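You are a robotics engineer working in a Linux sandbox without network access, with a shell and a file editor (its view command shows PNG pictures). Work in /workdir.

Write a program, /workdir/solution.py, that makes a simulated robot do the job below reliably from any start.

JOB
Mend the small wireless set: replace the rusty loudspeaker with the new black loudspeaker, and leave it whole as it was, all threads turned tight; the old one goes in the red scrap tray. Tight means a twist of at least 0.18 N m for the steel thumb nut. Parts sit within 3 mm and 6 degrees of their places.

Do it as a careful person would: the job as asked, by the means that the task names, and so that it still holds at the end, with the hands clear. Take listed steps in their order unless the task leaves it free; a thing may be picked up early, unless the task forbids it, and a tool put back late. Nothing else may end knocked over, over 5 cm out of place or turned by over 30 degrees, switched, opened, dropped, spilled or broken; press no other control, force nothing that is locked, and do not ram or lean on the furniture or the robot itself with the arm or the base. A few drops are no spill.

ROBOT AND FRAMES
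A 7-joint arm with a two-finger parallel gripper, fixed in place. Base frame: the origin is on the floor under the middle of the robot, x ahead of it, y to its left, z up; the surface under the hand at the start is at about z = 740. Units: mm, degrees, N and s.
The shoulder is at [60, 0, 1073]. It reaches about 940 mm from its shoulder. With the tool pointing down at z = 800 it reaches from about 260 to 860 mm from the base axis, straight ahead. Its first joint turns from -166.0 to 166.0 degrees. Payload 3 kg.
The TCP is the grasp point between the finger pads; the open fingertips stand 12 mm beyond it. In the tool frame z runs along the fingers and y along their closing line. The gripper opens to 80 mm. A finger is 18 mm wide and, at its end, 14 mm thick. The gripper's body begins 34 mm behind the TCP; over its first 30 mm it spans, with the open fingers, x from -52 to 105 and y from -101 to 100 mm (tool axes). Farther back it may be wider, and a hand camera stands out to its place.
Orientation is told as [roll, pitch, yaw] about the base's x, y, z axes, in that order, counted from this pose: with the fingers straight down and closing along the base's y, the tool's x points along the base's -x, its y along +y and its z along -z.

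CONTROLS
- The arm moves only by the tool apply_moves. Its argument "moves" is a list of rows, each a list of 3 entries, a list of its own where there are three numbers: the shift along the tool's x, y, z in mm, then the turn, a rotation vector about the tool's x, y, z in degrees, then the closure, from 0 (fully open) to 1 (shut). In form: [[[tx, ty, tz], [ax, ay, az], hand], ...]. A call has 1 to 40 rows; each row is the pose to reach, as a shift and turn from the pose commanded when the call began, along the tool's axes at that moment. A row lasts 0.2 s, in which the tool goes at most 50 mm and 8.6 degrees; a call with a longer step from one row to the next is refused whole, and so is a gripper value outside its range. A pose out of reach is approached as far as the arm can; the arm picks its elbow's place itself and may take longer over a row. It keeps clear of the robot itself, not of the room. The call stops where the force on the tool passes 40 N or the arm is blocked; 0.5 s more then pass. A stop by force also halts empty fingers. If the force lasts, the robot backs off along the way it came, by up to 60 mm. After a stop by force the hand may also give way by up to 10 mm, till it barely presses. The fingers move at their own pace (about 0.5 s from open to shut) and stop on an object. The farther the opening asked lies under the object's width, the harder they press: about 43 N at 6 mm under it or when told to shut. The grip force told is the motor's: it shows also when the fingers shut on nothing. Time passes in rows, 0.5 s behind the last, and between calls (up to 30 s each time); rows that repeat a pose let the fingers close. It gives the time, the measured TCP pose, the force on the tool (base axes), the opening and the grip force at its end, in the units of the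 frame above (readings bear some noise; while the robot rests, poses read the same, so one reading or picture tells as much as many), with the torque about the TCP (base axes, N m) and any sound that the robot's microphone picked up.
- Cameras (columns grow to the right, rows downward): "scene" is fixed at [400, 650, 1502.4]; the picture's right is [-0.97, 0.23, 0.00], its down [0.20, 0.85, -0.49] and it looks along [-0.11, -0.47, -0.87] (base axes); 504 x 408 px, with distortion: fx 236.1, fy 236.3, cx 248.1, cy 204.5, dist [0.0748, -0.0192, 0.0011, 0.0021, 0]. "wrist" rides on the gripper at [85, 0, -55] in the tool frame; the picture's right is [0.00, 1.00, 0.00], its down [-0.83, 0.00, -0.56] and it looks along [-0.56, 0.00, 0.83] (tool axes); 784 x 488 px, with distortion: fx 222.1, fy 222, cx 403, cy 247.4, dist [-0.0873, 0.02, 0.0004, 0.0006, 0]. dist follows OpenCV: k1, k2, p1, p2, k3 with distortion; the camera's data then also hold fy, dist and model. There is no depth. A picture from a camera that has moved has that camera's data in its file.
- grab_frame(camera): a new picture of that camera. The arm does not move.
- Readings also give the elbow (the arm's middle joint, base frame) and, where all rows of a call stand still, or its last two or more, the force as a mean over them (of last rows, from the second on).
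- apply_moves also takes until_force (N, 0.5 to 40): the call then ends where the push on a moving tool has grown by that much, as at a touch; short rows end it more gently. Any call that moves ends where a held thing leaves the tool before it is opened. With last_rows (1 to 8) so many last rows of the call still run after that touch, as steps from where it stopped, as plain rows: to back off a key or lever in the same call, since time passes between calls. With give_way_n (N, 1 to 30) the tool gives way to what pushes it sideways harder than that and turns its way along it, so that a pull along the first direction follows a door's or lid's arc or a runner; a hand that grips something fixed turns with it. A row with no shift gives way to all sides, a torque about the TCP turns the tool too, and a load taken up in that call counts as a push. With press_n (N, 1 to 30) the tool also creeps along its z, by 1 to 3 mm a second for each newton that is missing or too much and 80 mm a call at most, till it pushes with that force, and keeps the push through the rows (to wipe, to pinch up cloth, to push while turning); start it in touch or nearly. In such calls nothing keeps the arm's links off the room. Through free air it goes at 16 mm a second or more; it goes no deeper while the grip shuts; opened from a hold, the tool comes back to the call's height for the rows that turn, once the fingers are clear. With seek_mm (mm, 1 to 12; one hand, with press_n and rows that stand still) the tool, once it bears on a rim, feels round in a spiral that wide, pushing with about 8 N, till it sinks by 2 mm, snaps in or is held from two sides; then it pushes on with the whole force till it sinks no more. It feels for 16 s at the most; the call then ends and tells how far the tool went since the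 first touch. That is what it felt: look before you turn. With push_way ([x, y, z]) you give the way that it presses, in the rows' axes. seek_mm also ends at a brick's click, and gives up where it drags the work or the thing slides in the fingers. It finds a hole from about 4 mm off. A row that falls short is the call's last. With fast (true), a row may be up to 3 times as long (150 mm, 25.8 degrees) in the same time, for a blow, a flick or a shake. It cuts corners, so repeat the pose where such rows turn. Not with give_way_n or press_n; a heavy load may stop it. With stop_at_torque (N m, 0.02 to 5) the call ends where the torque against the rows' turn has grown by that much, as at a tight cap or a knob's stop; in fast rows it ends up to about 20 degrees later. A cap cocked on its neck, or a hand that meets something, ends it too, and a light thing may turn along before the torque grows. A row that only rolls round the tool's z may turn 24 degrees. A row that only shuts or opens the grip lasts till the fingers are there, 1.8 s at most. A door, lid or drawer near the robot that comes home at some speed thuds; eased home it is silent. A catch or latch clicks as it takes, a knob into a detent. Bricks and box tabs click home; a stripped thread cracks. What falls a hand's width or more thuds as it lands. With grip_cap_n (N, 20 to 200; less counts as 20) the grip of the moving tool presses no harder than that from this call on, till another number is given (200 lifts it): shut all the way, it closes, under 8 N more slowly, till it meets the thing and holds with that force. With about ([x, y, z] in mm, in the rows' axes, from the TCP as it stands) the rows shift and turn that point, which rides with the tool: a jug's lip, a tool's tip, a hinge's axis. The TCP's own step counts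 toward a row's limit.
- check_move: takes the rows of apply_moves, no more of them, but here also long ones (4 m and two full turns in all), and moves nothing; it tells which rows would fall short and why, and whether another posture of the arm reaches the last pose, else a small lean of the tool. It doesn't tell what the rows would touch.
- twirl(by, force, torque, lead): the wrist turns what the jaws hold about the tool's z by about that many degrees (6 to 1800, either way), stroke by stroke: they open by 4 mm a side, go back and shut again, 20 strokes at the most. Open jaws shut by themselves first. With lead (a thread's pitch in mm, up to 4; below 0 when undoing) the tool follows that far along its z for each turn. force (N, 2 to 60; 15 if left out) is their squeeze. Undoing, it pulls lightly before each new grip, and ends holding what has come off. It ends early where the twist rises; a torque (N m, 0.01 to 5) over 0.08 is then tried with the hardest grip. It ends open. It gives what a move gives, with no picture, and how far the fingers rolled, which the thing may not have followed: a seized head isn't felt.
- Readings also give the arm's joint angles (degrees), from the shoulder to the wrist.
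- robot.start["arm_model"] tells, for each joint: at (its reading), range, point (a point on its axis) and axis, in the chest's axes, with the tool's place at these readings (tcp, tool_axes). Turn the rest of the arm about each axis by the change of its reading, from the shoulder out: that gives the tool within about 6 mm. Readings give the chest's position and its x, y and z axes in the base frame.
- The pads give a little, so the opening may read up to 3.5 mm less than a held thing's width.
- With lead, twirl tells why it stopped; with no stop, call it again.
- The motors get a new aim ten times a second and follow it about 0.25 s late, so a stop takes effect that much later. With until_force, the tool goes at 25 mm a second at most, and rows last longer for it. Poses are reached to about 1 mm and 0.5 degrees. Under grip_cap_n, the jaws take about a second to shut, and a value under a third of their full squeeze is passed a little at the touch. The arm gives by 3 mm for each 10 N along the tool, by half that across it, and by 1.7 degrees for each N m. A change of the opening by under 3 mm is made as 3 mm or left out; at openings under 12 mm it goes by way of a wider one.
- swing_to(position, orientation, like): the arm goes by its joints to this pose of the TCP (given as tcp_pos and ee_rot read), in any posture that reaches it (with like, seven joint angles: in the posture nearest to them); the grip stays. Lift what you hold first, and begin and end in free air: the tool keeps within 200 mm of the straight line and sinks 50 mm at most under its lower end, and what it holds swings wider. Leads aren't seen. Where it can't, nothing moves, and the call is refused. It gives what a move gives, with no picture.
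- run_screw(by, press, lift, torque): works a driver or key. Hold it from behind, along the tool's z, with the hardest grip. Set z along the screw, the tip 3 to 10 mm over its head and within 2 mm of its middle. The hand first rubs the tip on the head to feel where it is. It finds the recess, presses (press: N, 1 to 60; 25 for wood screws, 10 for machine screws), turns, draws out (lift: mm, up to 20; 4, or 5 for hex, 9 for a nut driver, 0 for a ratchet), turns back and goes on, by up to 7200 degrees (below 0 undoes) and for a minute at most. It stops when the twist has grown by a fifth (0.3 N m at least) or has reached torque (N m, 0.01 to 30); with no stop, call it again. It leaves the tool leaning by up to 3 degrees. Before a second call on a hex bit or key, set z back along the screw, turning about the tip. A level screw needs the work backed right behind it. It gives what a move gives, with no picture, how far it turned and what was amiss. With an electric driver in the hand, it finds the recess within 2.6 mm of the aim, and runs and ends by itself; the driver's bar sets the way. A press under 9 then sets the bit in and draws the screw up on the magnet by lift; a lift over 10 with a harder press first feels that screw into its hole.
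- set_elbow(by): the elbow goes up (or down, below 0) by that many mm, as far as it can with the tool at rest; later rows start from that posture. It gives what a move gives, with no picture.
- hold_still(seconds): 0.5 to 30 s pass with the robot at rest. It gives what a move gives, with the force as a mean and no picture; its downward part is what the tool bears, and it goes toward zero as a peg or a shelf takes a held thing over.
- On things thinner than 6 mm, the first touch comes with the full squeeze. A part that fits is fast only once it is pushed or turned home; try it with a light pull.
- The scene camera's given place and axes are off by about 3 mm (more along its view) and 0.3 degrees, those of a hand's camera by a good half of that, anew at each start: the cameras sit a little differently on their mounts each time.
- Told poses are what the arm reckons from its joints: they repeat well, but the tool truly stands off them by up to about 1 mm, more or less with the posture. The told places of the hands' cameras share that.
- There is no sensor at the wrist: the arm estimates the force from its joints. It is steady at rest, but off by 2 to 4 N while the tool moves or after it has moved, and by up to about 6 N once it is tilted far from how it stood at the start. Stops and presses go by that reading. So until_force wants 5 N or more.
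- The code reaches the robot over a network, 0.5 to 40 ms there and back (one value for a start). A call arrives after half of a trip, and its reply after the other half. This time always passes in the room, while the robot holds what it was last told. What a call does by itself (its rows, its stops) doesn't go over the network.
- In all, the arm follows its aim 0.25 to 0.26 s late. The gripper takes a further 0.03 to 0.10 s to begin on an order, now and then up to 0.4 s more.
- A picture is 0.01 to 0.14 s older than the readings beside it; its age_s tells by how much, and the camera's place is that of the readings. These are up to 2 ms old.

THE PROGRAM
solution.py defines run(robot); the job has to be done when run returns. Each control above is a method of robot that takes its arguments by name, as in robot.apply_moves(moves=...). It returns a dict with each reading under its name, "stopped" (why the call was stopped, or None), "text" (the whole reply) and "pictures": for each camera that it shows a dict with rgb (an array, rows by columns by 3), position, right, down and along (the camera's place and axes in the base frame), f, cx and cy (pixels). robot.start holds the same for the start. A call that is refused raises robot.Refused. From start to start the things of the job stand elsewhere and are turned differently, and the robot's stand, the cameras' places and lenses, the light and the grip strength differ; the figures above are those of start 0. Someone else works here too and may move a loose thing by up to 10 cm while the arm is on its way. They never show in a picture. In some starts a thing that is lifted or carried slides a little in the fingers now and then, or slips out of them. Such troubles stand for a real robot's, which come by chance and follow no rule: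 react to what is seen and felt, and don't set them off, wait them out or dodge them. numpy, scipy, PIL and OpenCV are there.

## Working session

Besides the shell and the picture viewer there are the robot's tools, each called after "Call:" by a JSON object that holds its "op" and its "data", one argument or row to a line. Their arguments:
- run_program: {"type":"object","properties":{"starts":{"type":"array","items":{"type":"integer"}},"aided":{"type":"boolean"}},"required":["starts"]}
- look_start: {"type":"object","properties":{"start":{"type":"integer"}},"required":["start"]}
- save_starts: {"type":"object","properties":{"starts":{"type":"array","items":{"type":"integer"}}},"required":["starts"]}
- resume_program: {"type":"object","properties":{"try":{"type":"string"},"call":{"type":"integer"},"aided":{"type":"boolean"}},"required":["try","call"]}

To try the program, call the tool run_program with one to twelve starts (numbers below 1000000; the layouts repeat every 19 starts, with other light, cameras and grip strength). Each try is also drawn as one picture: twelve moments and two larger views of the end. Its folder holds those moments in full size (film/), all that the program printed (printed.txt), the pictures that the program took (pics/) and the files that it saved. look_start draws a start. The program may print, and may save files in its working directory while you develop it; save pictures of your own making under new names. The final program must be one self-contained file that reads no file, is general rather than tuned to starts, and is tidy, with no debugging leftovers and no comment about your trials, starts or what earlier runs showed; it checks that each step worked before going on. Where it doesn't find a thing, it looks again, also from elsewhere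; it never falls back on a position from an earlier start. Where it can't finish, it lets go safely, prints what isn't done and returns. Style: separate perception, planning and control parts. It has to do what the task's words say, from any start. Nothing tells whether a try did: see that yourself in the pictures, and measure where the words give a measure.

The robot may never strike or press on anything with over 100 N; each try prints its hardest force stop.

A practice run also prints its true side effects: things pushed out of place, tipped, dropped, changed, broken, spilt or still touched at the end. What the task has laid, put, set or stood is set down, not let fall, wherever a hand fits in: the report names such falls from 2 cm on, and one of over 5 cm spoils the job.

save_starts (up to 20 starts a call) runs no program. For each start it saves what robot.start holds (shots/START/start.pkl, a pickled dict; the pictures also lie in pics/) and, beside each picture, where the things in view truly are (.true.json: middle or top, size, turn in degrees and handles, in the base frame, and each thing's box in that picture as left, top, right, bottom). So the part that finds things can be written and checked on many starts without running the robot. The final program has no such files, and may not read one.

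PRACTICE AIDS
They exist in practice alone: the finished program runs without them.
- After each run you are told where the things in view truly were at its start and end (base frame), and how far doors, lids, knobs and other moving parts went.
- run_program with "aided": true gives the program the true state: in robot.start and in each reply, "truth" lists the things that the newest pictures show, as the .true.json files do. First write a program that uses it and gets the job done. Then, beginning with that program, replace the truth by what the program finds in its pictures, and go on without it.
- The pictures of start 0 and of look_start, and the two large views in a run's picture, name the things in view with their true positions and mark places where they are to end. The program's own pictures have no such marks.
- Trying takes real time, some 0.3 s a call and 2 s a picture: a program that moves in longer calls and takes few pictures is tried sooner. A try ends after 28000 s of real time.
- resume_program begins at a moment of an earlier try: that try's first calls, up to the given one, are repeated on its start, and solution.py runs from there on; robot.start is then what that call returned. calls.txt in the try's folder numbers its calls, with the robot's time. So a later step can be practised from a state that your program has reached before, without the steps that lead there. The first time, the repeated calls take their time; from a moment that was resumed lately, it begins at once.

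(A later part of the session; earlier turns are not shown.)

View /workdir/v/a.png

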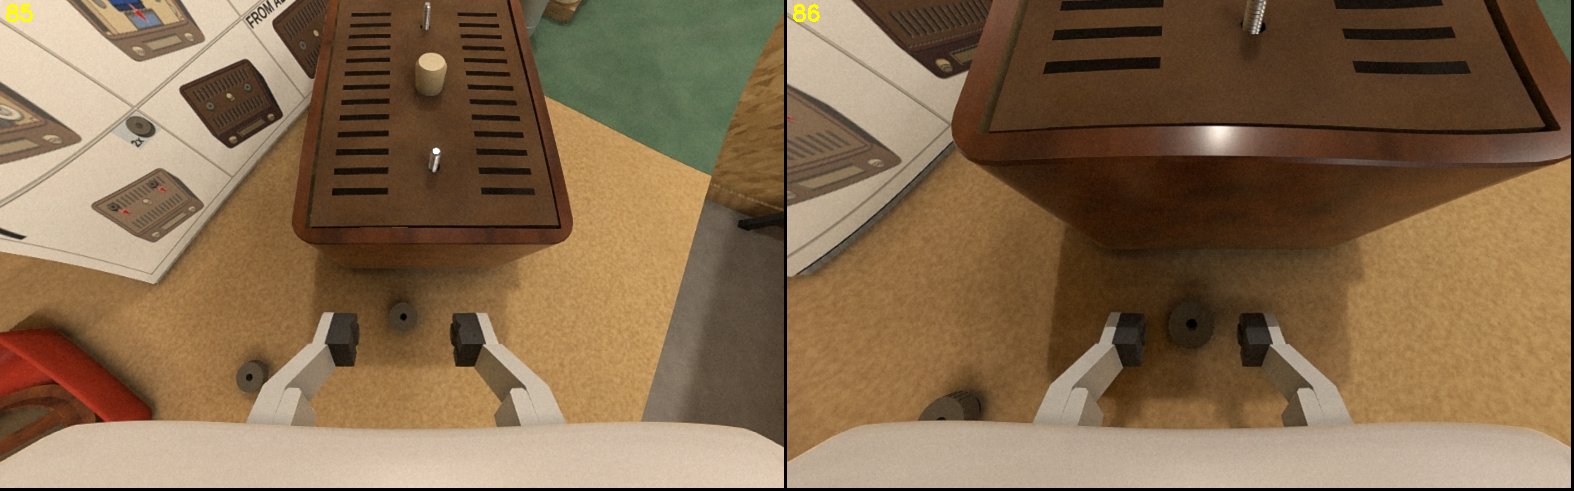

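```bash
cd /workdir && wc -l src/*.py && cat src/a_geometry.py src/b_shapes.py
```

```text
   157 src/a_geometry.py
   312 src/b_shapes.py
   570 src/c_vision.py
   374 src/d_planning.py
   177 src/e_control.py
   561 src/f_job.py
    78 src/z_dev.py
  2229 total
"""Replace the loudspeaker of the small wireless set.

The set is taken apart (two thumb nuts, back cover, shelf, two clamps), the
parts are parked on free table, the loudspeakers are swapped and everything is
put back in reverse order.  Units are mm, degrees and N; poses are 4 x 4
matrices in the base frame.

Sections: geometry, shapes, the scene, perception, planning, control, the job.
"""
from functools import cached_property, lru_cache
from itertools import product

import cv2
import numpy as np
from scipy.spatial import ConvexHull
from scipy.spatial.transform import Rotation


# =============================================================================
# Geometry
# =============================================================================

UP = np.array([0.0, 0.0, 1.0])
FINGERS_DOWN = np.diag([-1.0, 1.0, -1.0, 1.0])


def frame(position=(0, 0, 0), yaw=0.0, pitch=0.0, roll=0.0):
    pose = np.eye(4)
    pose[:3, :3] = Rotation.from_euler("xyz", [roll, pitch, yaw], degrees=True).as_matrix()
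    pose[:3, 3] = position
    return pose


def tool_frame(position, yaw, pitch=0.0, roll=0.0):
    return frame(position, yaw, pitch, roll) @ FINGERS_DOWN


def inverse(pose):
    result = np.eye(4)
    result[:3, :3] = pose[:3, :3].T
    result[:3, 3] = -pose[:3, :3].T @ pose[:3, 3]
    return result


def carry(pose, points):
    """Points given in the frame `pose`, expressed in its parent frame."""
    return np.asarray(points, float) @ pose[:3, :3].T + pose[:3, 3]


def shifted(pose, offset):
    result = pose.copy()
    result[:3, 3] += offset
    return result


def raised(pose, height):
    return shifted(pose, UP * height)


def motion(twist):
    """The pose reached by a shift and a rotation vector."""
    pose = np.eye(4)
    pose[:3, :3] = Rotation.from_rotvec(twist[3:], degrees=True).as_matrix()
    pose[:3, 3] = twist[:3]
    return pose


def moved(pose, twist, pivot):
    """The pose after a motion told in the frame `pivot`."""
    return pivot @ motion(twist) @ inverse(pivot) @ pose


def turned(pose, angle):
    """The pose turned about the vertical through its origin."""
    return moved(pose, (0, 0, 0, 0, 0, angle), frame(pose[:3, 3]))


def leaning(tool, angle):
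    """The tool pose with its pitch raised by the angle."""
    return tool @ motion((0, 0, 0, 0, angle, 0))


def twist_of(pose):
    return np.r_[pose[:3, 3], Rotation.from_matrix(pose[:3, :3]).as_rotvec(degrees=True)]


def wrap(angle, period=360.0):
    return (angle + period / 2) % period - period / 2


def heading(vector):
    return float(np.degrees(np.arctan2(vector[1], vector[0])))


def direction(angle):
    return np.array([np.cos(np.radians(angle)), np.sin(np.radians(angle)), 0.0])


def yaw_of(pose):
    return heading(pose[:3, 0])


def tool_angles(pose):
    """Yaw, pitch and roll of a tool pose."""
    return Rotation.from_matrix((pose @ FINGERS_DOWN)[:3, :3]).as_euler("xyz", degrees=True)[::-1]


def tilt_of(pose):
    return float(np.degrees(np.arccos(np.clip(pose[2, 2], -1, 1))))


def gap(first, second):
    """Horizontal distance between two poses."""
    return float(np.linalg.norm(first[:2, 3] - second[:2, 3]))


def ramp(value, zero, one):
    return np.clip((value - zero) / (one - zero), 0, 1)


def unit(vectors):
    return vectors / np.maximum(np.linalg.norm(vectors, axis=-1, keepdims=True), 1e-9)


class Solid:
    """A convex body."""

    def __init__(self, points):
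        points = np.asarray(points, float)
        hull = ConvexHull(points)
        self.corners = points[hull.vertices]
        self.planes = np.unique(hull.equations.round(4), axis=0)

    @classmethod
    def box(cls, xs, ys, zs):
        return cls([(x, y, z) for x in xs for y in ys for z in zs])

    @classmethod
    def round(cls, *levels, at=(0, 0)):
        """A body of revolution through the (radius, z) pairs."""
        return cls([radius * direction(angle) + (*at, z)
                    for radius, z in levels for angle in range(0, 360, 18)])

    def distance(self, points):
        """A lower bound of the distance to each point, negative inside."""
        return (points @ self.planes[:, :3].T + self.planes[:, 3]).max(axis=-1)

    def hides(self, eye, points, grow):
        """Whether the body, grown by `grow`, stands between the eye and each point."""
        near = self.planes[:, :3] @ eye + self.planes[:, 3] - grow
        far = points @ self.planes[:, :3].T + self.planes[:, 3] - grow
        cut = near / np.where(near == far, 1e-9, near - far)
        enter = np.where((near > 0) & (far <= 0), cut, 0).max(axis=1)
        leave = np.where((near <= 0) & (far > 0), cut, 1).min(axis=1)
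        return (enter < leave) & ~((near > 0) & (far > 0)).any(axis=1)


# =============================================================================
# Shapes: the parts of the set and the hand
# =============================================================================

TABLE = 740.0                # height of the bench top
STUD_U = 72.0                # the two studs stand at +-STUD_U along the cabinet
THREAD = 6.0                 # a nut comes off after rising this far, one mm a turn
SLOT_PITCH = 15.0            # of the slots in the back cover
STUD_TOP, RIM_TOP, TRAY_FLOOR = 116.0, 101.0, 4.0      # these and the seats are heights over the table
SEATS = {"speaker": 10.0, "clamp": 14.0, "shelf": 62.0, "cover": 96.0, "nut": 100.0}


class Shape:
    """A thing's solids, the edges that show in a picture and spots of known colour.

    The origin is in the middle of its foot.  `inside` tells whether the inside of
    an outline is brighter (+1) or darker (-1) than the outside; 0 is unknown.
    """

    def __init__(self, name, symmetry=360.0, tilts=(0,)):
        self.name = name
        self.tilts = tilts              # the attitudes in which it can come to rest
        self.symmetry = symmetry        # turn after which it looks the same; 0 if round
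        self.solids = []
        self.edges = np.empty((0, 10))  # point, tangent, way to the brighter side, spacing
        self.flanks = []                # side outlines of round bodies: foot, top, radius
        self.spots = []                 # colour name, point

    def line(self, start, end, inside=0, spacing=4.0):
        start, end = np.array(start, float), np.array(end, float)
        length = np.linalg.norm(end - start)
        count = max(1, round(length / spacing))
        tangent = (end - start) / length
        rows = [np.r_[start + (end - start) * (k + 0.5) / count, tangent,
                      inside * np.cross(UP, tangent), length / count] for k in range(count)]
        self.edges = np.vstack([self.edges, rows])

    def ring(self, radius, z, at=(0, 0), inside=0, arc=(0, 360)):
        sweep = arc[1] - arc[0]
        count = max(2, round(np.clip(radius * 2.5, 20, 80) * sweep / 360))
        angles = arc[0] + sweep * (np.arange(count) + 0.5) / count
        rows = [np.r_[radius * direction(a) + (*at, z), direction(a + 90), -inside * direction(a),
                      radius * np.radians(sweep) / count] for a in angles]
        self.edges = np.vstack([self.edges, rows])

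    def rectangle(self, half_x, half_y, z, at=(0, 0), inside=0, margin=1.5, spacing=4.0):
        """The four sides, ending `margin` short of the corners."""
        corners = np.array([(half_x, -half_y, z), (half_x, half_y, z),
                            (-half_x, half_y, z), (-half_x, -half_y, z)]) + (*at, 0)
        for start, end in zip(corners, np.roll(corners, -1, axis=0)):
            inset = unit(end - start) * margin
            self.line(start + inset, end - inset, inside, spacing)

    def cylinder(self, radius, foot, top, at=(0, 0), flanks=True):
        self.solids.append(Solid.round((radius, foot), (radius, top), at=at))
        if flanks:
            self.flanks.append((np.array([*at, foot]), np.array([*at, top]), radius))

    def paint(self, colour, points):
        self.spots += [(colour, np.array(point, float)) for point in points]

    def outline(self, eye):
        """The edge rows that the thing itself does not hide from the eye."""
        rows = [self.edges]
        for foot, top, radius in self.flanks:
            length = np.linalg.norm(top - foot)
            axis = (top - foot) / length
            toward = (eye - foot) - axis * ((eye - foot) @ axis)
            share = radius / np.linalg.norm(toward)
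            if share < 0.8:
                toward = unit(toward)
                count = max(2, round(length / 2.5))
                for side in (-1, 1):
                    out = share * toward + side * np.sqrt(1 - share ** 2) * np.cross(axis, toward)
                    rows.append([np.r_[foot + axis * along + radius * out, axis, 0, 0, 0, length / count]
                                 for along in np.linspace(1, length - 1, count)])
        rows = np.vstack(rows)
        return rows[~self.hides(eye, rows[:, :3], -0.3)]

    def hides(self, eye, points, grow):
        hidden = np.zeros(len(points), bool)
        for solid in self.solids:
            hidden |= solid.hides(eye, points, grow)
        return hidden

    def distance(self, points):
        return np.min([solid.distance(points) for solid in self.solids], axis=0)

    @cached_property
    def corners(self):
        return np.vstack([solid.corners for solid in self.solids])

    @cached_property
    def cloud(self):
        """Points that fill the solids, for collision tests."""
        points = [self.corners]
        for solid in self.solids:
            axes = [np.linspace(low, high, max(3, int((high - low) / 8) + 2))
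                    for low, high in zip(solid.corners.min(axis=0), solid.corners.max(axis=0))]
            lattice = np.stack(np.meshgrid(*axes), axis=-1).reshape(-1, 3)
            points.append(lattice[np.abs(solid.distance(lattice) + 4) < 4.1])
        return np.vstack(points)

    @cached_property
    def extent(self):
        return float(np.linalg.norm(self.corners, axis=1).max())

    def resting(self, tilt):
        """The pose in which it lies on a level surface at height 0, tipped by `tilt`."""
        pose = frame(pitch=tilt)
        return raised(pose, -carry(pose, self.corners)[:, 2].min())


def around(radius, z, count=8):
    return [radius * direction(360 * k / count) + UP * z for k in range(count)]


def grid(xs, ys, z):
    return [(x, y, z) for x in xs for y in ys]


def cabinet_shape(closed):
    """The cabinet; the inner edge of its rim shows clearly only while the cover is off."""
    shape = Shape("cabinet", symmetry=180)
    outer_u, outer_v, corner, inner_u, inner_v = 124.5, 89.5, 18.5, 115.0, 80.0
    shape.rectangle(outer_u, outer_v, RIM_TOP, margin=corner, spacing=5)
    if not closed:
        shape.rectangle(inner_u, inner_v, RIM_TOP, margin=4, spacing=5)
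    for side in (-1, 1):
        shape.solids += [Solid.box((side * inner_u, side * outer_u), (-inner_v, inner_v), (0, RIM_TOP)),
                         Solid.box((-inner_u, inner_u), (side * inner_v, side * outer_v), (0, RIM_TOP))]
        shape.cylinder(3.0, 10, STUD_TOP, at=(side * STUD_U, 0), flanks=False)
    for angle in (0, 90, 180, 270):
        sign = np.sign(direction(angle + 45)[:2])
        shape.ring(corner, RIM_TOP, at=sign * (outer_u - corner, outer_v - corner), arc=(angle, angle + 90))
        shape.solids.append(Solid.box(sign[0] * np.array([104, 115]), sign[1] * np.array([69, 80]), (10, 96)))
    return shape


def cover_shape():
    shape = Shape("cover", symmetry=180)
    shape.solids.append(Solid.box((-113.5, 113.5), (-78.5, 78.5), (0, 4)))
    shape.cylinder(11.0, 4, 23, flanks=False)
    for u in np.arange(-6, 7) * SLOT_PITCH:
        for v in (-48, 48):
            shape.rectangle(2.5, 18, 4, at=(u, v), inside=-1, margin=1.5, spacing=8)
    return shape


def nut_shape():
    shape = Shape("nut", symmetry=0, tilts=(0, 48, 90, 180))
    shape.cylinder(13.0, 6, 15)
    shape.cylinder(7.5, 0, 6, flanks=False)
    for radius, z in ((13.0, 15), (13.0, 6), (7.5, 0), (3.2, 0), (3.2, 15)):
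        shape.ring(radius, z)
    shape.paint("grey", around(8, 15) + around(5.5, 0))
    return shape


def clamp_shape():
    shape = Shape("clamp", symmetry=0, tilts=(0, 104))
    shape.cylinder(19.0, 0, 4, flanks=False)
    shape.cylinder(8.0, 4, 48)
    for radius, z in ((19.0, 4), (19.0, 0), (8.0, 48), (3.5, 0), (3.5, 48)):
        shape.ring(radius, z)
    shape.paint("grey", around(14, 4) + around(14, 0) + around(6, 48, 4) + around(8, 20, 6) + around(8, 36, 6))
    return shape


def shelf_shape():
    """The plate with its handle, the battery pack, the module and two spacers."""
    shape = Shape("shelf")
    plate = 5.6
    shape.solids += [Solid.box((-92, 92), (-64, 64), (0, plate)),
                     Solid.box((-28, 28), (-5, 5), (plate, 30)),
                     Solid.box((-40, 40), (-63, -23), (plate, 24)),
                     Solid.box((-33, 33), (24, 61), (plate, 22))]
    shape.rectangle(92, 63.9, plate)
    for side in (-1, 1):
        at = (side * STUD_U, 0)
        shape.cylinder(8.5, plate, 33.9, at=at)
        shape.ring(8.5, 33.9, at=at)
        shape.ring(8.5, plate, at=at, inside=-1)
        shape.ring(3.8, 33.9, at=at, inside=-1)
    shape.paint("blue", grid((-28, -14, 0, 14, 28), (-52, -34), 24))
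    shape.paint("red", grid((-22, -11, 0, 11, 22), (34, 51), 22))
    return shape


def speaker_shape(colour):
    shape = Shape("speaker", symmetry=0)
    shape.cylinder(60.0, 0, 4, flanks=False)
    shape.solids.append(Solid.round((50, 4), (22, 30)))
    shape.cylinder(26.0, 30, 48, flanks=False)
    shape.ring(60.0, 4)
    shape.ring(26.0, 48)
    shape.ring(18.0, 48, inside=1)
    shape.paint(colour, around(56, 4, 12) + around(22, 48))
    return shape


def tray_shape():
    shape = Shape("tray", symmetry=90)
    for side in (-1, 1):
        shape.solids += [Solid.box((side * 75, side * 78), (-75, 75), (0, 28.5)),
                         Solid.box((-75, 75), (side * 75, side * 78), (0, 28.5))]
    for z in (0, 28.5):
        shape.rectangle(78, 78, z, margin=14)
    shape.paint("red", grid((-66, -33, 0, 33, 66), (-66, 66), TRAY_FLOOR) + grid((-66, 66), (-33, 0, 33), TRAY_FLOOR))
    return shape


@lru_cache(maxsize=None)
def hand_shape(width, sweep=0.0):
    """The hand in the tool frame with the fingers `width` apart, and the room they cross in shutting by `sweep`."""
    shape = Shape("hand")
    fingertip = ((9, 0, 14.5, 12), (9, 0, 14.5, -6))
    finger = ((9, 3, 15, -6), (12, 10, 26.5, -24), (12, 0, 26.5, -34))
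    palm = ((16, 95, -33.6), (18.3, 99, -37), (19.5, 103, -44), (31.6, 103, -100))
    for side in (-1, 1):
        for levels in (fingertip, finger):
            shape.solids.append(Solid([(x, side * (width / 2 + y), z) for half, inner, outer, z in levels
                                       for x in (-half, half) for y in (inner - sweep / 2, outer)]))
    shape.solids += [Solid([(i * x, j * y, z) for x, y, z in palm for i in (-1, 1) for j in (-1, 1)]),
                     Solid.box((-52, -20), (-17, 17), (-83, -44))]
    return shape


def camera_shape():
    """The hand camera and the wrist in the tool frame; neither shows in the camera's pictures."""
    shape = Shape("camera")
    shape.solids += [Solid([(x, y, z) for x, z in ((90, -47), (70, -60), (107, -70), (89, -82)) for y in (-17, 17)]),
                     Solid([(x, y, z) for x, z in ((20, -92), (20, -106), (80, -62), (80, -76)) for y in (-7, 7)]),
                     Solid.round((48, -100), (50, -150)),
                     Solid.round((50, -150), (80, -180), (80, -280))]
    return shape


CABINET, CLOSED_CABINET = cabinet_shape(closed=False), cabinet_shape(closed=True)
COVER, NUT, CLAMP, SHELF = cover_shape(), nut_shape(), clamp_shape(), shelf_shape()
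OLD_SPEAKER, NEW_SPEAKER = speaker_shape("rust"), speaker_shape("grey")
TRAY, CAMERA = tray_shape(), camera_shape()


# =============================================================================
# The scene: what is where
# =============================================================================

class Trouble(Exception):
    """A step has not worked."""


class Dropped(Trouble):
    """The held part has left the fingers."""


class Part:
    """A loose thing.  `seat` is its proper pose in the cabinet's frame."""

    def __init__(self, name, shape, pose, seat=None):
        self.name, self.shape, self.pose, self.seat = name, shape, pose, seat
        self.kind = shape.name
        self.seated = seat is not None
        self.astray = False       # it was let go or has fallen, and may lie in any way
        self.in_hand = None       # its pose in the tool frame while it is held
        self.grip = None          # how it was last taken

    @property
    def toppled(self):
        return len(self.shape.tilts) > 1 and tilt_of(self.pose) > 20


class Scene:
    def __init__(self):
        self.parts = []
        self.cabinet = self.cover = self.tray = self.bench = None

    @property
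    def held(self):
        return next((part for part in self.parts if part.in_hand is not None), None)

    def add(self, name, shape, pose):
        self.parts.append(Part(name, shape, pose))
        return self.parts[-1]

    def add_seated(self, name, shape, along=0.0):
        seat = frame((along, 0, SEATS[shape.name]))
        self.parts.append(Part(name, shape, self.cabinet.pose @ seat, seat))
        return self.parts[-1]

    def seat_of(self, part):
        return self.cabinet.pose @ part.seat

    def place_cabinet(self, pose):
        """Set the cabinet's pose; what sits in it goes along."""
        self.cabinet.pose = frame((*pose[:2, 3], TABLE), yaw_of(pose))
        for part in self.parts:
            if part.seated:
                part.pose = self.seat_of(part)

    def over_cabinet(self, pose):
        return bool(np.all(np.abs(carry(inverse(self.cabinet.pose), pose[:3, 3])[:2]) < (124, 89)))

    def in_tray(self, speaker):
        offset = carry(inverse(self.tray.pose), speaker.pose[:3, 3])
        return np.abs(offset[:2]).max() < 19 and offset[2] < TRAY_FLOOR + 5 and tilt_of(speaker.pose) < 6

    def things(self, *skipped):
        """(shape, pose) of all that lies about."""
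        return [(part.shape, part.pose) for part in self.parts if part not in skipped and part.in_hand is None]
```

```bash
cd /workdir && cat src/d_planning.py
```

```text
# =============================================================================
# Planning
# =============================================================================

class Kinematics:
    """Joint angles for tool poses, with the elbow as nearly straight up as can be."""

    LEAST_BEND, EASY_BEND = 42.0, 60.0      # of the elbow; a stretched arm feels and moves less well
    FREE = [0, 1, 3, 4, 5, 6]

    def __init__(self, start):
        model = start["arm_model"]
        self.points = np.array(model["point"]) + start["chest position"]
        self.axes = unit(np.array(model["axis"]))
        self.at, self.limits = np.array(model["at"]), np.array(model["range"])
        self.tool = tool_frame(start["tcp_pos"], *start["ee_rot"][::-1])
        self.foot = self.points[0] * (1, 1, 0)

    def polar(self, position):
        """Distance and bearing from the first joint's axis."""
        offset = (position - self.foot)[:2]
        return float(np.linalg.norm(offset)), heading(offset)

    def place(self, radius, bearing, height):
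        return self.foot + radius * direction(bearing) + UP * height

    def twist(self, tool, near=None):
        """The tool's turn against the arm's plane, which is roughly the last joint's angle."""
        near = self.limits[6].mean() if near is None else near
        return near + wrap(self.polar(tool[:3, 3])[1] - tool_angles(tool)[0] - near)

    def _chain(self, joints):
        turn, shift, points, axes = np.eye(3), np.zeros(3), [], []
        for point, axis, angle in zip(self.points, self.axes, np.radians(joints - self.at)):
            points.append(turn @ point + shift)
            axes.append(turn @ axis)
            turn = turn @ cv2.Rodrigues(axis * angle)[0]
            shift = points[-1] - turn @ point
        return turn @ self.tool[:3, :3], turn @ self.tool[:3, 3] + shift, np.array(points), np.array(axes)

    def posture(self, tool):
        """The joint angles that reach the pose with some room to spare, or None."""
        middle, half_range = self.limits.mean(axis=1), np.ptp(self.limits, axis=1) / 2
        for swivel in (0, -20, 20, -40, 40):
            joints = self._solve(tool, swivel)
            if joints is None:
                return None
            joints = middle + wrap(joints - middle)
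            if np.all(np.abs(joints - middle) < half_range - 7):
                return joints
        return None

    def _solve(self, tool, swivel):
        joints = np.array([self.polar(tool[:3, 3])[1], 25, swivel, 90, 0, 65, self.twist(tool)], float)
        for _ in range(25):
            turn, position, points, axes = self._chain(joints)
            error = np.r_[tool[:3, 3] - position, 300 * cv2.Rodrigues(tool[:3, :3] @ turn.T)[0].ravel()]
            if np.linalg.norm(error) < 0.3:
                return joints if joints[3] > self.LEAST_BEND else None
            slopes = np.c_[np.cross(axes, position - points), 300 * axes][self.FREE]
            step = np.degrees(np.linalg.solve(slopes @ slopes.T + 20 * np.eye(6), slopes @ error))
            joints[self.FREE] += step * min(1, 25 / np.abs(step).max())
        return None

    def strain(self, tool):
        """How awkward the pose is for the arm; infinite if it is out of reach."""
        joints = self.posture(tool)
        if joints is None:
            return np.inf
        return 0.6 * max(self.EASY_BEND - joints[3], 0) + 0.15 * abs(joints[2])

    def drawn_in(self, tool):
        """The pose, brought toward the robot as far as needed to be in easy reach."""
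        inward = -direction(self.polar(tool[:3, 3])[1])
        for distance in range(0, 400, 10):
            joints = self._solve(shifted(tool, inward * distance), 0)
            if joints is not None and joints[3] > self.LEAST_BEND + 6:
                return shifted(tool, inward * distance)
        raise Trouble("a pose is out of reach")


class Grip:
    """How a kind of part is held: TCP height over its foot, finger opening, width when shut (None if unknown)."""

    def __init__(self, height, opening, width):
        self.height, self.opening, self.width = height, opening, width
        self.hand = hand_shape(opening, opening - (width or 16))


GRIPS = {"nut": Grip(14.5, 44, 25.0), "cover": Grip(19.0, 44, 21.0), "shelf": Grip(22.0, 20, 9.5),
         "clamp": Grip(45.0, 28, 14.5), "speaker": Grip(49.0, 72, 51.0)}
GRABS = {"nut": Grip(8.0, 44, None), "clamp": Grip(20.0, 74, None)}     # for a part that lies any way round
CLAMP_PITCH, CLAMP_ROLL, CLAMP_BITE = 24.0, 13.5, 10.5
SPEAKER_YAWS = (60, 120, 240, 300)                  # tool yaws at which the hand fits into the cabinet
BARRELS = {"nut": (6, 9, 15), "clamp": (20, 38, 48)}    # start, best place and end of what can be pinched, along the axis
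LANDINGS = {"nut": (0, 8, 16, 24, 48, 60, 90, 98, 106), "clamp": (0, 10, 20, 30)}   # tilts from which it settles well


def clamp_grip(pose, yaw, roll=0.0):
    """The tool pose that holds the top of a clamp's tube and leans away from the stud above it.

    Returns the pose and the middle of the gripped length.
    """
    pivot = carry(pose, (0, 0, 48 - CLAMP_BITE / 2))
    in_tool = np.array([2.5, 0, 12]) + tool_frame((0, 0, 0), 0, CLAMP_PITCH)[2, :3] * CLAMP_BITE / 2
    tool = tool_frame((0, 0, 0), yaw, CLAMP_PITCH, roll)
    return shifted(tool, pivot - carry(tool, in_tool)), pivot


def lowest(shape, pose):
    return float(carry(pose, shape.corners)[:, 2].min())


def headroom(tool, shape, pose):
    """How far the hand stays over the surface on which the shape rests at `pose`."""
    return min(lowest(hand_shape(44), tool), lowest(CAMERA, tool) - 2) - lowest(shape, pose)


def leant(in_hand, angle):
    """The attitude of a held part when the hand leans by the angle from where it holds the part upright."""
    return leaning(inverse(in_hand), angle) @ in_hand


class Grasp:
    """Where and how to shut the fingers on a part."""

    def __init__(self, tool, grip):
        self.tool, self.grip = tool, grip


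class Placing:
    """Where to put the held part down, and in which attitude it gets there."""

    def __init__(self, spot, attitude):
        self.spot, self.attitude = spot, attitude
        self.upright = tilt_of(attitude) < 1

    def tool(self, part):
        """The tool's pose when the part first touches."""
        pose = self.spot @ self.attitude
        return raised(pose, self.spot[2, 3] - lowest(part.shape, pose)) @ inverse(part.in_hand)


class Planner:
    """Chooses grasps and places.  Its methods return None where there is no way."""

    def __init__(self, scene, kinematics):
        self.scene, self.kinematics = scene, kinematics

    def clearance(self, tool, grip, *skipped):
        """The room between the hand and everything else but the table.

        Unknown things may well be flat, so they never leave less than the least room that a grasp needs.
        """
        def room(points):
            points = carry(inverse(tool), points)
            points = points[(np.abs(points[:, :2]).max(axis=1) < 140) & (np.abs(points[:, 2] + 130) < 175)]
            return min(shape.distance(points).min(initial=30.0) for shape in (grip.hand, CAMERA))

        rooms = [room(carry(pose, shape.cloud)) for shape, pose in self.scene.things(*skipped)
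                 if gap(pose, tool) < shape.extent + 150 + 250 * np.hypot(*tool[:2, 2])]
        return min([max(room(self.scene.bench.clutter), 1.5), *rooms])

    def choose(self, options, grip, now, skipped=(), least=1.0):
        """The best choice among (penalty, tool poses, choice) options whose poses are in reach and clear."""
        kinematics = self.kinematics
        best, cheapest = None, np.inf
        for penalty, tools, choice in sorted(options, key=lambda option: option[0]):
            if penalty >= cheapest:
                break
            twists = np.array([kinematics.twist(tool) for tool in (now, *tools)])
            cost = penalty + 0.1 * np.maximum(np.abs(twists[1:] + 45) - 110, 0).sum() + 0.02 * np.abs(np.diff(twists)).sum()
            if cost >= cheapest:
                continue
            room = min(self.clearance(tool, grip, *skipped) for tool in tools)
            cost += 20 - min(room, 20)
            if room >= least and cost < cheapest:
                cost += max(kinematics.strain(raised(tool, lift)) for tool in tools for lift in (0, 90))
                if cost < cheapest:
                    best, cheapest = choice, cost
        return best

    def _choose_grasp(self, tools, grip, now, skipped, least=1.0):
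        options = [(penalty, poses, Grasp(poses[0], grip)) for penalty, *poses in tools]
        return self.choose(options, grip, now, skipped, least)

    # ---- grasps: each helper gives (penalty, tool pose) pairs ---------------

    def _from_above(self, part):
        """The usual ways to hold a part."""
        if part.kind == "clamp":
            return [(0, clamp_grip(part.pose, yaw)[0]) for yaw in self._yaws()]
        if part.kind == "shelf":
            turns = [(0, 0), (0, 180)]
        elif part.kind == "cover":
            turns = [(0.5 * abs(off), side + off) for side in (90, 270) for off in (0, -20, 20, -45, 45)]
        else:
            turns = [(0, yaw - yaw_of(part.pose)) for yaw in self._yaws()]
        return [(penalty, part.pose @ tool_frame(UP * GRIPS[part.kind].height, turn)) for penalty, turn in turns]

    def _yaws(self, step=15):
        return yaw_of(self.scene.cabinet.pose) + np.arange(0, 360, step)

    def _into_cabinet(self, speaker_pose):
        position = carry(speaker_pose, UP * GRIPS["speaker"].height)
        return [(0, tool_frame(position, yaw_of(self.scene.cabinet.pose) + turn, 2.0)) for turn in SPEAKER_YAWS]

    def _pinches(self, part):
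        """Holds across a small part's axis; best are those that let it be set down most nearly upright."""
        start, best, end = BARRELS[part.kind]
        barrel = np.arange(start + 0.25, end, 0.5)[:, None] * UP
        way = heading(part.pose[:3, 2])
        yaws = (way, way + 180) if 10 < tilt_of(part.pose) < 170 else self._yaws(45)
        for yaw, pitch, across, along in product(yaws, range(-32, 57, 4), (-5, -2.5, 0, 2.5, 5), (1, 4, 6, 8, 9.5)):
            tool = tool_frame(carry(part.pose, UP * best), yaw, pitch) @ frame((-across, 0, -along))
            in_hand = inverse(tool) @ part.pose
            bite = 0.5 * np.all(np.abs(carry(in_hand, barrel)[:, ::2] - (0, 3)) < 9, axis=1).sum()
            if bite >= 4.5 and headroom(tool, part.shape, part.pose) > 1.0:
                attitude = self._righted(part.shape, in_hand, 2.0)
                if attitude is not None:
                    yield tilt_of(attitude) + 3 * max(12 - bite, 0) + abs(across) + 0.05 * abs(pitch), tool

    def _grabs(self, part):
        """Holds by which a small part that lies awkwardly can be taken to a better place."""
        middle = carry(part.pose, UP * GRABS[part.kind].height)
        for yaw, pitch, offset in product(self._yaws(), range(-24, 49, 8), (0, -5, 5)):
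            tool = tool_frame(middle + offset * direction(yaw), yaw, pitch) @ frame((0, 0, -4))
            lift = max(2 - headroom(tool, part.shape, part.pose), 0)
            if lift < 8:
                yield 0.3 * abs(pitch) + abs(offset) + lift, raised(tool, lift)

    @staticmethod
    def _righted(shape, in_hand, room):
        """The most nearly upright attitude in which the hand can set a part down without touching the bench."""
        axis = in_hand[:3, 2]
        side = 1 if axis[0] > 0 else -1         # the way the hand is pitched when the part is upright
        for tilt in LANDINGS.get(shape.name, (0,)):
            for attitude in (leant(in_hand, -side * tilt), leant(in_hand, side * tilt)):
                tool = attitude @ inverse(in_hand)
                if tool[2, 2] < -0.4 and headroom(tool, shape, attitude) > room:
                    return attitude
        return None

    def grasp_on_seat(self, part, now):
        """The grasp for a part that sits in the cabinet."""
        scene = self.scene
        if part.kind == "nut":
            position = carry(part.pose, UP * GRIPS["nut"].height)
            tools = [(0, tool_frame(position, self.kinematics.polar(position)[1] + 45))]
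        elif part.kind == "clamp":
            outward = yaw_of(scene.cabinet.pose) + (0 if part.seat[0, 3] > 0 else 180)
            tools = [(2 * abs(swing - 125), clamp_grip(part.pose, outward - side * swing, side * CLAMP_ROLL)[0],
                      clamp_grip(raised(part.pose, 20), outward - side * swing)[0])
                     for side in (-1, 1) for swing in (125, 121, 129)]
        elif part.kind == "speaker":
            tools = self._into_cabinet(part.pose)
        else:
            tools = self._from_above(part)
        stack = [other for other in scene.parts if other.seated] + [scene.cabinet]
        return self._choose_grasp(tools, GRIPS[part.kind], now, stack)

    def any_grasp(self, part, now):
        """A grasp by which to carry a part off, however it lies."""
        if part.seated:
            return self.grasp_on_seat(part, now)
        grip = GRIPS[part.kind]
        grasp = None if part.toppled else self._choose_grasp(self._from_above(part), grip, now, [part])
        if part.kind in GRABS:
            grasp = (grasp or self._choose_grasp(self._pinches(part), grip, now, [part], 0.5)
                     or self._choose_grasp(self._grabs(part), GRABS[part.kind], now, [part], 0.5))
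        return grasp

    def grasp_for_fitting(self, part, now):
        """A grasp on a part on the bench that also suits its seat."""
        if part.toppled or self.scene.over_cabinet(part.pose):
            return None
        grip, seat = GRIPS[part.kind], self.scene.seat_of(part)
        if part.kind in GRABS:
            return self._choose_grasp(self._from_above(part), grip, now, [part])
        to_seat = seat @ inverse(part.pose)
        if part.kind == "speaker":
            tools = [(penalty, inverse(to_seat) @ tool) for penalty, tool in self._into_cabinet(seat)]
        else:
            tools = self._from_above(part)
        tools = [(penalty, tool, to_seat @ tool) for penalty, tool in tools if self.clearance(tool, grip, part) > 1]
        return self._choose_grasp(tools, grip, now, [part], least=-2.0)

    # ---- places -------------------------------------------------------------

    def way_to_seat(self, part, now):
        """By how much the held part is to be turned on its seat, and how near to the seat the hand can bring it."""
        seat = self.scene.seat_of(part)
        small = part.kind in GRABS
        for height in range(0, 40 if small else 10, 2):
            options = [(0, [raised(turned(seat, turn), height) @ inverse(part.in_hand)], (turn, height))
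                       for turn in (range(0, 360, 5) if small else (0,))]
            choice = self.choose(options, part.grip, now, least=1.0 if small else -2.0)
            if choice:
                return choice
        return None

    def place_in_tray(self, part, now):
        """Where the tray is far off, the hand leans outward to reach it."""
        tray = self.scene.tray.pose
        outward = self.kinematics.polar(tray[:3, 3])[1]
        held_yaw = tool_angles(inverse(part.in_hand))[0]
        ways = [(turn, 0, shift) for turn in range(0, 360, 15) for shift in (0, 8)]
        ways += [way for lean in range(6, 37, 3) for way in ((0, -lean, 8), (180, lean, 8))]
        options = []
        for turn, lean, shift in ways:
            spot = frame(tray[:3, 3] + UP * TRAY_FLOOR - direction(outward) * shift, outward + turn - held_yaw)
            placing = Placing(spot, leant(part.in_hand, lean))
            options.append((abs(lean) + 0.3 * shift, [spot @ placing.attitude @ inverse(part.in_hand)], placing))
        return self.choose(options, part.grip, now)

    def parking_place(self, part, now, avoid=()):
        """A place on bare bench for the held part that leaves room for the larger parts still to come.

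        A part that cannot be set upright yet is left with the hand turned sideways,
        where the wrist is freest to pitch for the next try.
        """
        scene, bench = self.scene, self.scene.bench
        attitude = self._righted(part.shape, part.in_hand, 0.5) if part.grip.width else None
        if attitude is None:
            attitude = shifted(part.pose, -part.pose[:3, 3])
        free = bench.bare.copy()
        for shape, pose in [*scene.things(), *avoid]:
            free &= ~bench.footprint(shape, pose, 15)
        if scene.cover.seated:
            for shape in (COVER, SHELF):
                if shape.extent > part.shape.extent:
                    for pose in self._spots(shape, free)[:1]:
                        free &= ~bench.footprint(shape, pose, 10)
        spots = self._spots(part.shape, free, part.seat if part.kind == "clamp" else None, tilt_of(attitude) > 1)
        for least, spot in product((12.0, 4.0), spots):
            options = []
            for turn in range(0, 360, 180 if part.shape.symmetry else 15):
                placing = Placing(turned(spot, turn), attitude)
                tool = placing.tool(part)
                options.append((0 if placing.upright else 0.2 * abs(self.kinematics.twist(tool) + 90), [tool], placing))
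            placing = self.choose(options, part.grip, now, least=least)
            if placing:
                return placing
        return None

    def _spots(self, shape, free, seat=None, roomy=False):
        """Poses within the free cells, the best first; the way from the seat is not to lead far over the cabinet."""
        bench = self.scene.bench

        def distances(cells):
            return cv2.distanceTransform(cells.astype(np.uint8), cv2.DIST_L2, 5) * bench.CELL

        radius = np.linalg.norm((bench.points - self.kinematics.foot)[..., :2], axis=-1)
        to_cabinet = distances(~bench.footprint(CABINET, self.scene.cabinet.pose))
        small = shape.extent < 100
        cost = (0.1 if small else -0.01) * to_cabinet + 0.5 * np.maximum(130 - to_cabinet, 0)
        cost += 0.2 * np.maximum(np.abs(radius - 585) - 65, 0) + 60 * cv2.blur(bench.mat.astype(np.float32), (21, 21))
        if seat is not None:
            ways = unit(carry(inverse(self.scene.cabinet.pose @ seat), bench.points)[..., :2])
            cost += 0.5 * (((115, 80) - np.sign(ways) * seat[:2, 3]) / (np.abs(ways) + 1e-6)).min(axis=-1)
        room, wanted = distances(free), 110 if roomy else 45 if small else 25
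        middle, size = len(bench.AXIS) // 2, int(shape.extent / bench.CELL) + 2
        window = slice(middle - size, middle + size + 1)
        spots = []
        for yaw in bench.facing + np.arange(0, 180, 15 if shape.symmetry else 180):
            margin = cv2.erode(room, bench.footprint(shape, frame(yaw=yaw))[window, window].astype(np.uint8))
            total = np.where((margin > 8) & (radius > 330) & (radius < 740),
                             cost + 1.5 * np.maximum(wanted - margin, 0), np.inf)[::2, ::2]
            for index in np.argsort(total, axis=None)[:1200:6]:
                if np.isfinite(total.flat[index]):
                    spots.append((total.flat[index], *bench.points[::2, ::2].reshape(-1, 3)[index], yaw))
        return [frame(spot[1:4], spot[4]) for spot in sorted(spots)[:300]]
```

```bash
cd /workdir && cat src/e_control.py
```

```text
# =============================================================================
# Control
# =============================================================================

def fractions(rows):
    """Shares of a move after each row, for a move worth `rows` full rows that starts and ends gently."""
    if rows <= 1:
        return np.ones(1)
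    ends = [0.35, 0.7] if rows > 3 else [0.5]
    speeds = np.array(ends + [1.0] * max(0, int(np.ceil(rows - 2 * sum(ends)))) + ends[::-1])
    return np.cumsum(speeds) / speeds.sum()


def along(corners, step, turn):
    """Poses, one a row, on the path through the corners; a row goes at most `step` mm and `turn` degrees."""
    legs = np.array([twist_of(inverse(a) @ b) for a, b in zip(corners, corners[1:])])
    rows = np.maximum(np.linalg.norm(legs[:, :3], axis=1) / step, np.linalg.norm(legs[:, 3:], axis=1) / turn) + 1e-6
    places = np.interp(fractions(rows.sum()) * rows.sum(), np.r_[0, np.cumsum(rows)], np.arange(len(corners)))
    return [corners[k] @ motion(legs[k] * (place - k))
            for place, k in zip(places, np.minimum(places.astype(int), len(legs) - 1))]


def straight(start, end, step=40.0, turn=8.0):
    return along([start, end], step, turn)


class Arm:
    """Moves the tool to poses given in the base frame."""

    FULL_GRIP = 200
    CLEAR = TABLE + STUD_TOP + 30       # things are carried with their foot at this height

    def __init__(self, robot, kinematics):
        self.robot, self.kinematics = robot, kinematics
        self.reading = robot.start
        self.aim = self.pose            # the pose last commanded
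        self.closure = 0.0
        self.holding = None             # the least finger width at which the held part is still there

    @property
    def pose(self):
        return tool_frame(self.reading["tcp_pos"], *self.reading["ee_rot"][::-1])

    @property
    def width(self):
        return self.reading["grip_width"]

    def _take_reading(self, reply):
        """Keep the reply; tells whether the call was stopped or fell short."""
        before, self.reading = self.pose, reply
        miss = twist_of(inverse(self.aim) @ self.pose)
        short = (bool(reply["stopped"]) or np.linalg.norm(miss[3:]) > 4.5
                 or np.linalg.norm(miss[:3]) > 7 + 0.02 * gap(before, self.pose))
        if short:
            self.aim = self.pose
        if self.holding and self.width < self.holding:
            self.holding = None
            raise Dropped("the part has left the fingers")
        return short

    def follow(self, poses, **options):
        """Go through the poses, one a row; tells whether the last one was reached without a stop."""
        while poses:
            twists = [twist_of(inverse(self.aim) @ pose) for pose in poses[:40]]
            count = next((k for k, twist in enumerate(twists) if np.linalg.norm(twist[3:]) > 170), len(twists))
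            rows = [[twist[:3].tolist(), twist[3:].tolist(), self.closure] for twist in twists[:count]]
            self.aim, poses = poses[count - 1], poses[count:]
            if self._take_reading(self.robot.apply_moves(moves=rows, **options)):
                return False
        return True

    def move(self, target, step=30.0):
        """A move through free air."""
        self._pass(straight(self.aim, target, step) + [target])

    def _pass(self, poses):
        if not self.follow(poses):
            raise Trouble("the arm was stopped on its way")

    def feel(self, target, force, step=2.0, **options):
        """A move that ends at a touch; tells whether there was one."""
        return not self.follow(straight(self.aim, target, step, turn=3.0), until_force=force, **options)

    def settle(self, target, hop=8.0, within=0.3):
        """Come down exactly to the target, making up for the joints' friction by small hops."""
        self.move(raised(target, hop))
        for attempt in range(3):
            if attempt:
                self.aim = self.pose
                self.follow(straight(self.aim, raised(target, hop), 10))
            else:
                self.aim = self.pose
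            self.follow(straight(self.aim, target, 10))
            if gap(self.pose, target) < within:
                break
        self.aim = raised(target, self.pose[2, 3] - target[2, 3])

    def travel(self, target, hanging=12.0):
        """Up, across and down to the target, with something `hanging` that far under the TCP."""
        start = self.aim
        if gap(start, target) < 25 and np.linalg.norm(twist_of(inverse(start) @ target)[3:]) < 10:
            return self.move(target, 40)
        height = self.CLEAR + hanging + (0 if self.holding else 45)
        first, last = (raised(pose, max(0, height - pose[2, 3])) for pose in (start, target))
        if self.kinematics.posture(last) is None:
            last = self.kinematics.drawn_in(last)
        posture = self.kinematics.posture(last)
        if posture is None:
            raise Trouble("a pose is out of reach")
        poses = straight(start, first) if first[2, 3] > start[2, 3] + 1 else []
        if not self.holding:
            self._pass(poses)
            poses = []
        if self.holding or not self._swing(last, posture):
            poses += self._arc(first, last, posture)
        if np.linalg.norm(last[:3, 3] - target[:3, 3]) > 1:
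            poses += straight(last, target)
        if poses:
            self._pass(poses + [target])

    def _swing(self, target, posture):
        """Go by the joints, which also sets the elbow upright again; tells whether there was a way."""
        try:
            reply = self.robot.swing_to(position=target[:3, 3].tolist(), orientation=tool_angles(target)[::-1].tolist(),
                                        like=posture.tolist())
        except self.robot.Refused:
            return False
        self.aim = target
        if self._take_reading(reply):
            raise Trouble("the arm was stopped on its way")
        return True

    def _arc(self, start, end, posture):
        """A path round the robot's base that stays in reach and within the range of the last joint."""
        postures = self.reading["joint angles"], posture
        ends = np.array([[*self.kinematics.polar(pose[:3, 3]), pose[2, 3], self.kinematics.twist(pose, joints[6]),
                          *tool_angles(pose)[1:]] for pose, joints in zip((start, end), postures)])

        def between(share):
            radius, bearing, height, twist, pitch, roll = ends[0] + share * (ends[1] - ends[0])
            return tool_frame(self.kinematics.place(radius, bearing, height), bearing - twist, pitch, roll)

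        return along([start, *(self.kinematics.drawn_in(between(share)) for share in np.linspace(0, 1, 21)[1:-1]), end],
                     44.0, 8.2)

    def open(self, width):
        self.holding = None
        if abs(self.closure - (1 - width / 80)) > 1e-3:
            self.closure = 1 - width / 80
            self.follow([self.aim])

    def shut(self, expected, force=FULL_GRIP):
        """Shut the fingers; tells whether they hold something of the expected width, or anything if that is None."""
        self.closure = 1.0
        self.follow([self.aim], grip_cap_n=force)
        if expected is None or self.width > expected + 2.5:
            self.follow([self.aim] * 3)
        if expected is None:
            self.holding = 4.0 if self.width > 4 else None
        else:
            self.holding = expected - 5 if abs(self.width - expected) < 2.5 else None
        return self.holding is not None

    def roll(self, angle, advance=0.0, step=24.0, **options):
        """Turn about the tool's z while advancing along it; returns the angle turned and whether it was stopped."""
        count = max(1, int(np.ceil(abs(angle) / step)))
        rows = [[[0, 0, advance * k / count], [0, 0, angle * k / count], self.closure] for k in range(1, count + 1)]
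        before = self.reading["joint angles"][6]
        self.aim = self.aim @ motion((0, 0, advance, 0, 0, angle))
        stopped = self._take_reading(self.robot.apply_moves(moves=rows, **options))
        return (self.reading["joint angles"][6] - before if stopped else angle), stopped

    def roll_room(self):
        """How far the tool may roll backward and forward."""
        return self.kinematics.limits[6] + (16, -16) - self.reading["joint angles"][6]
```

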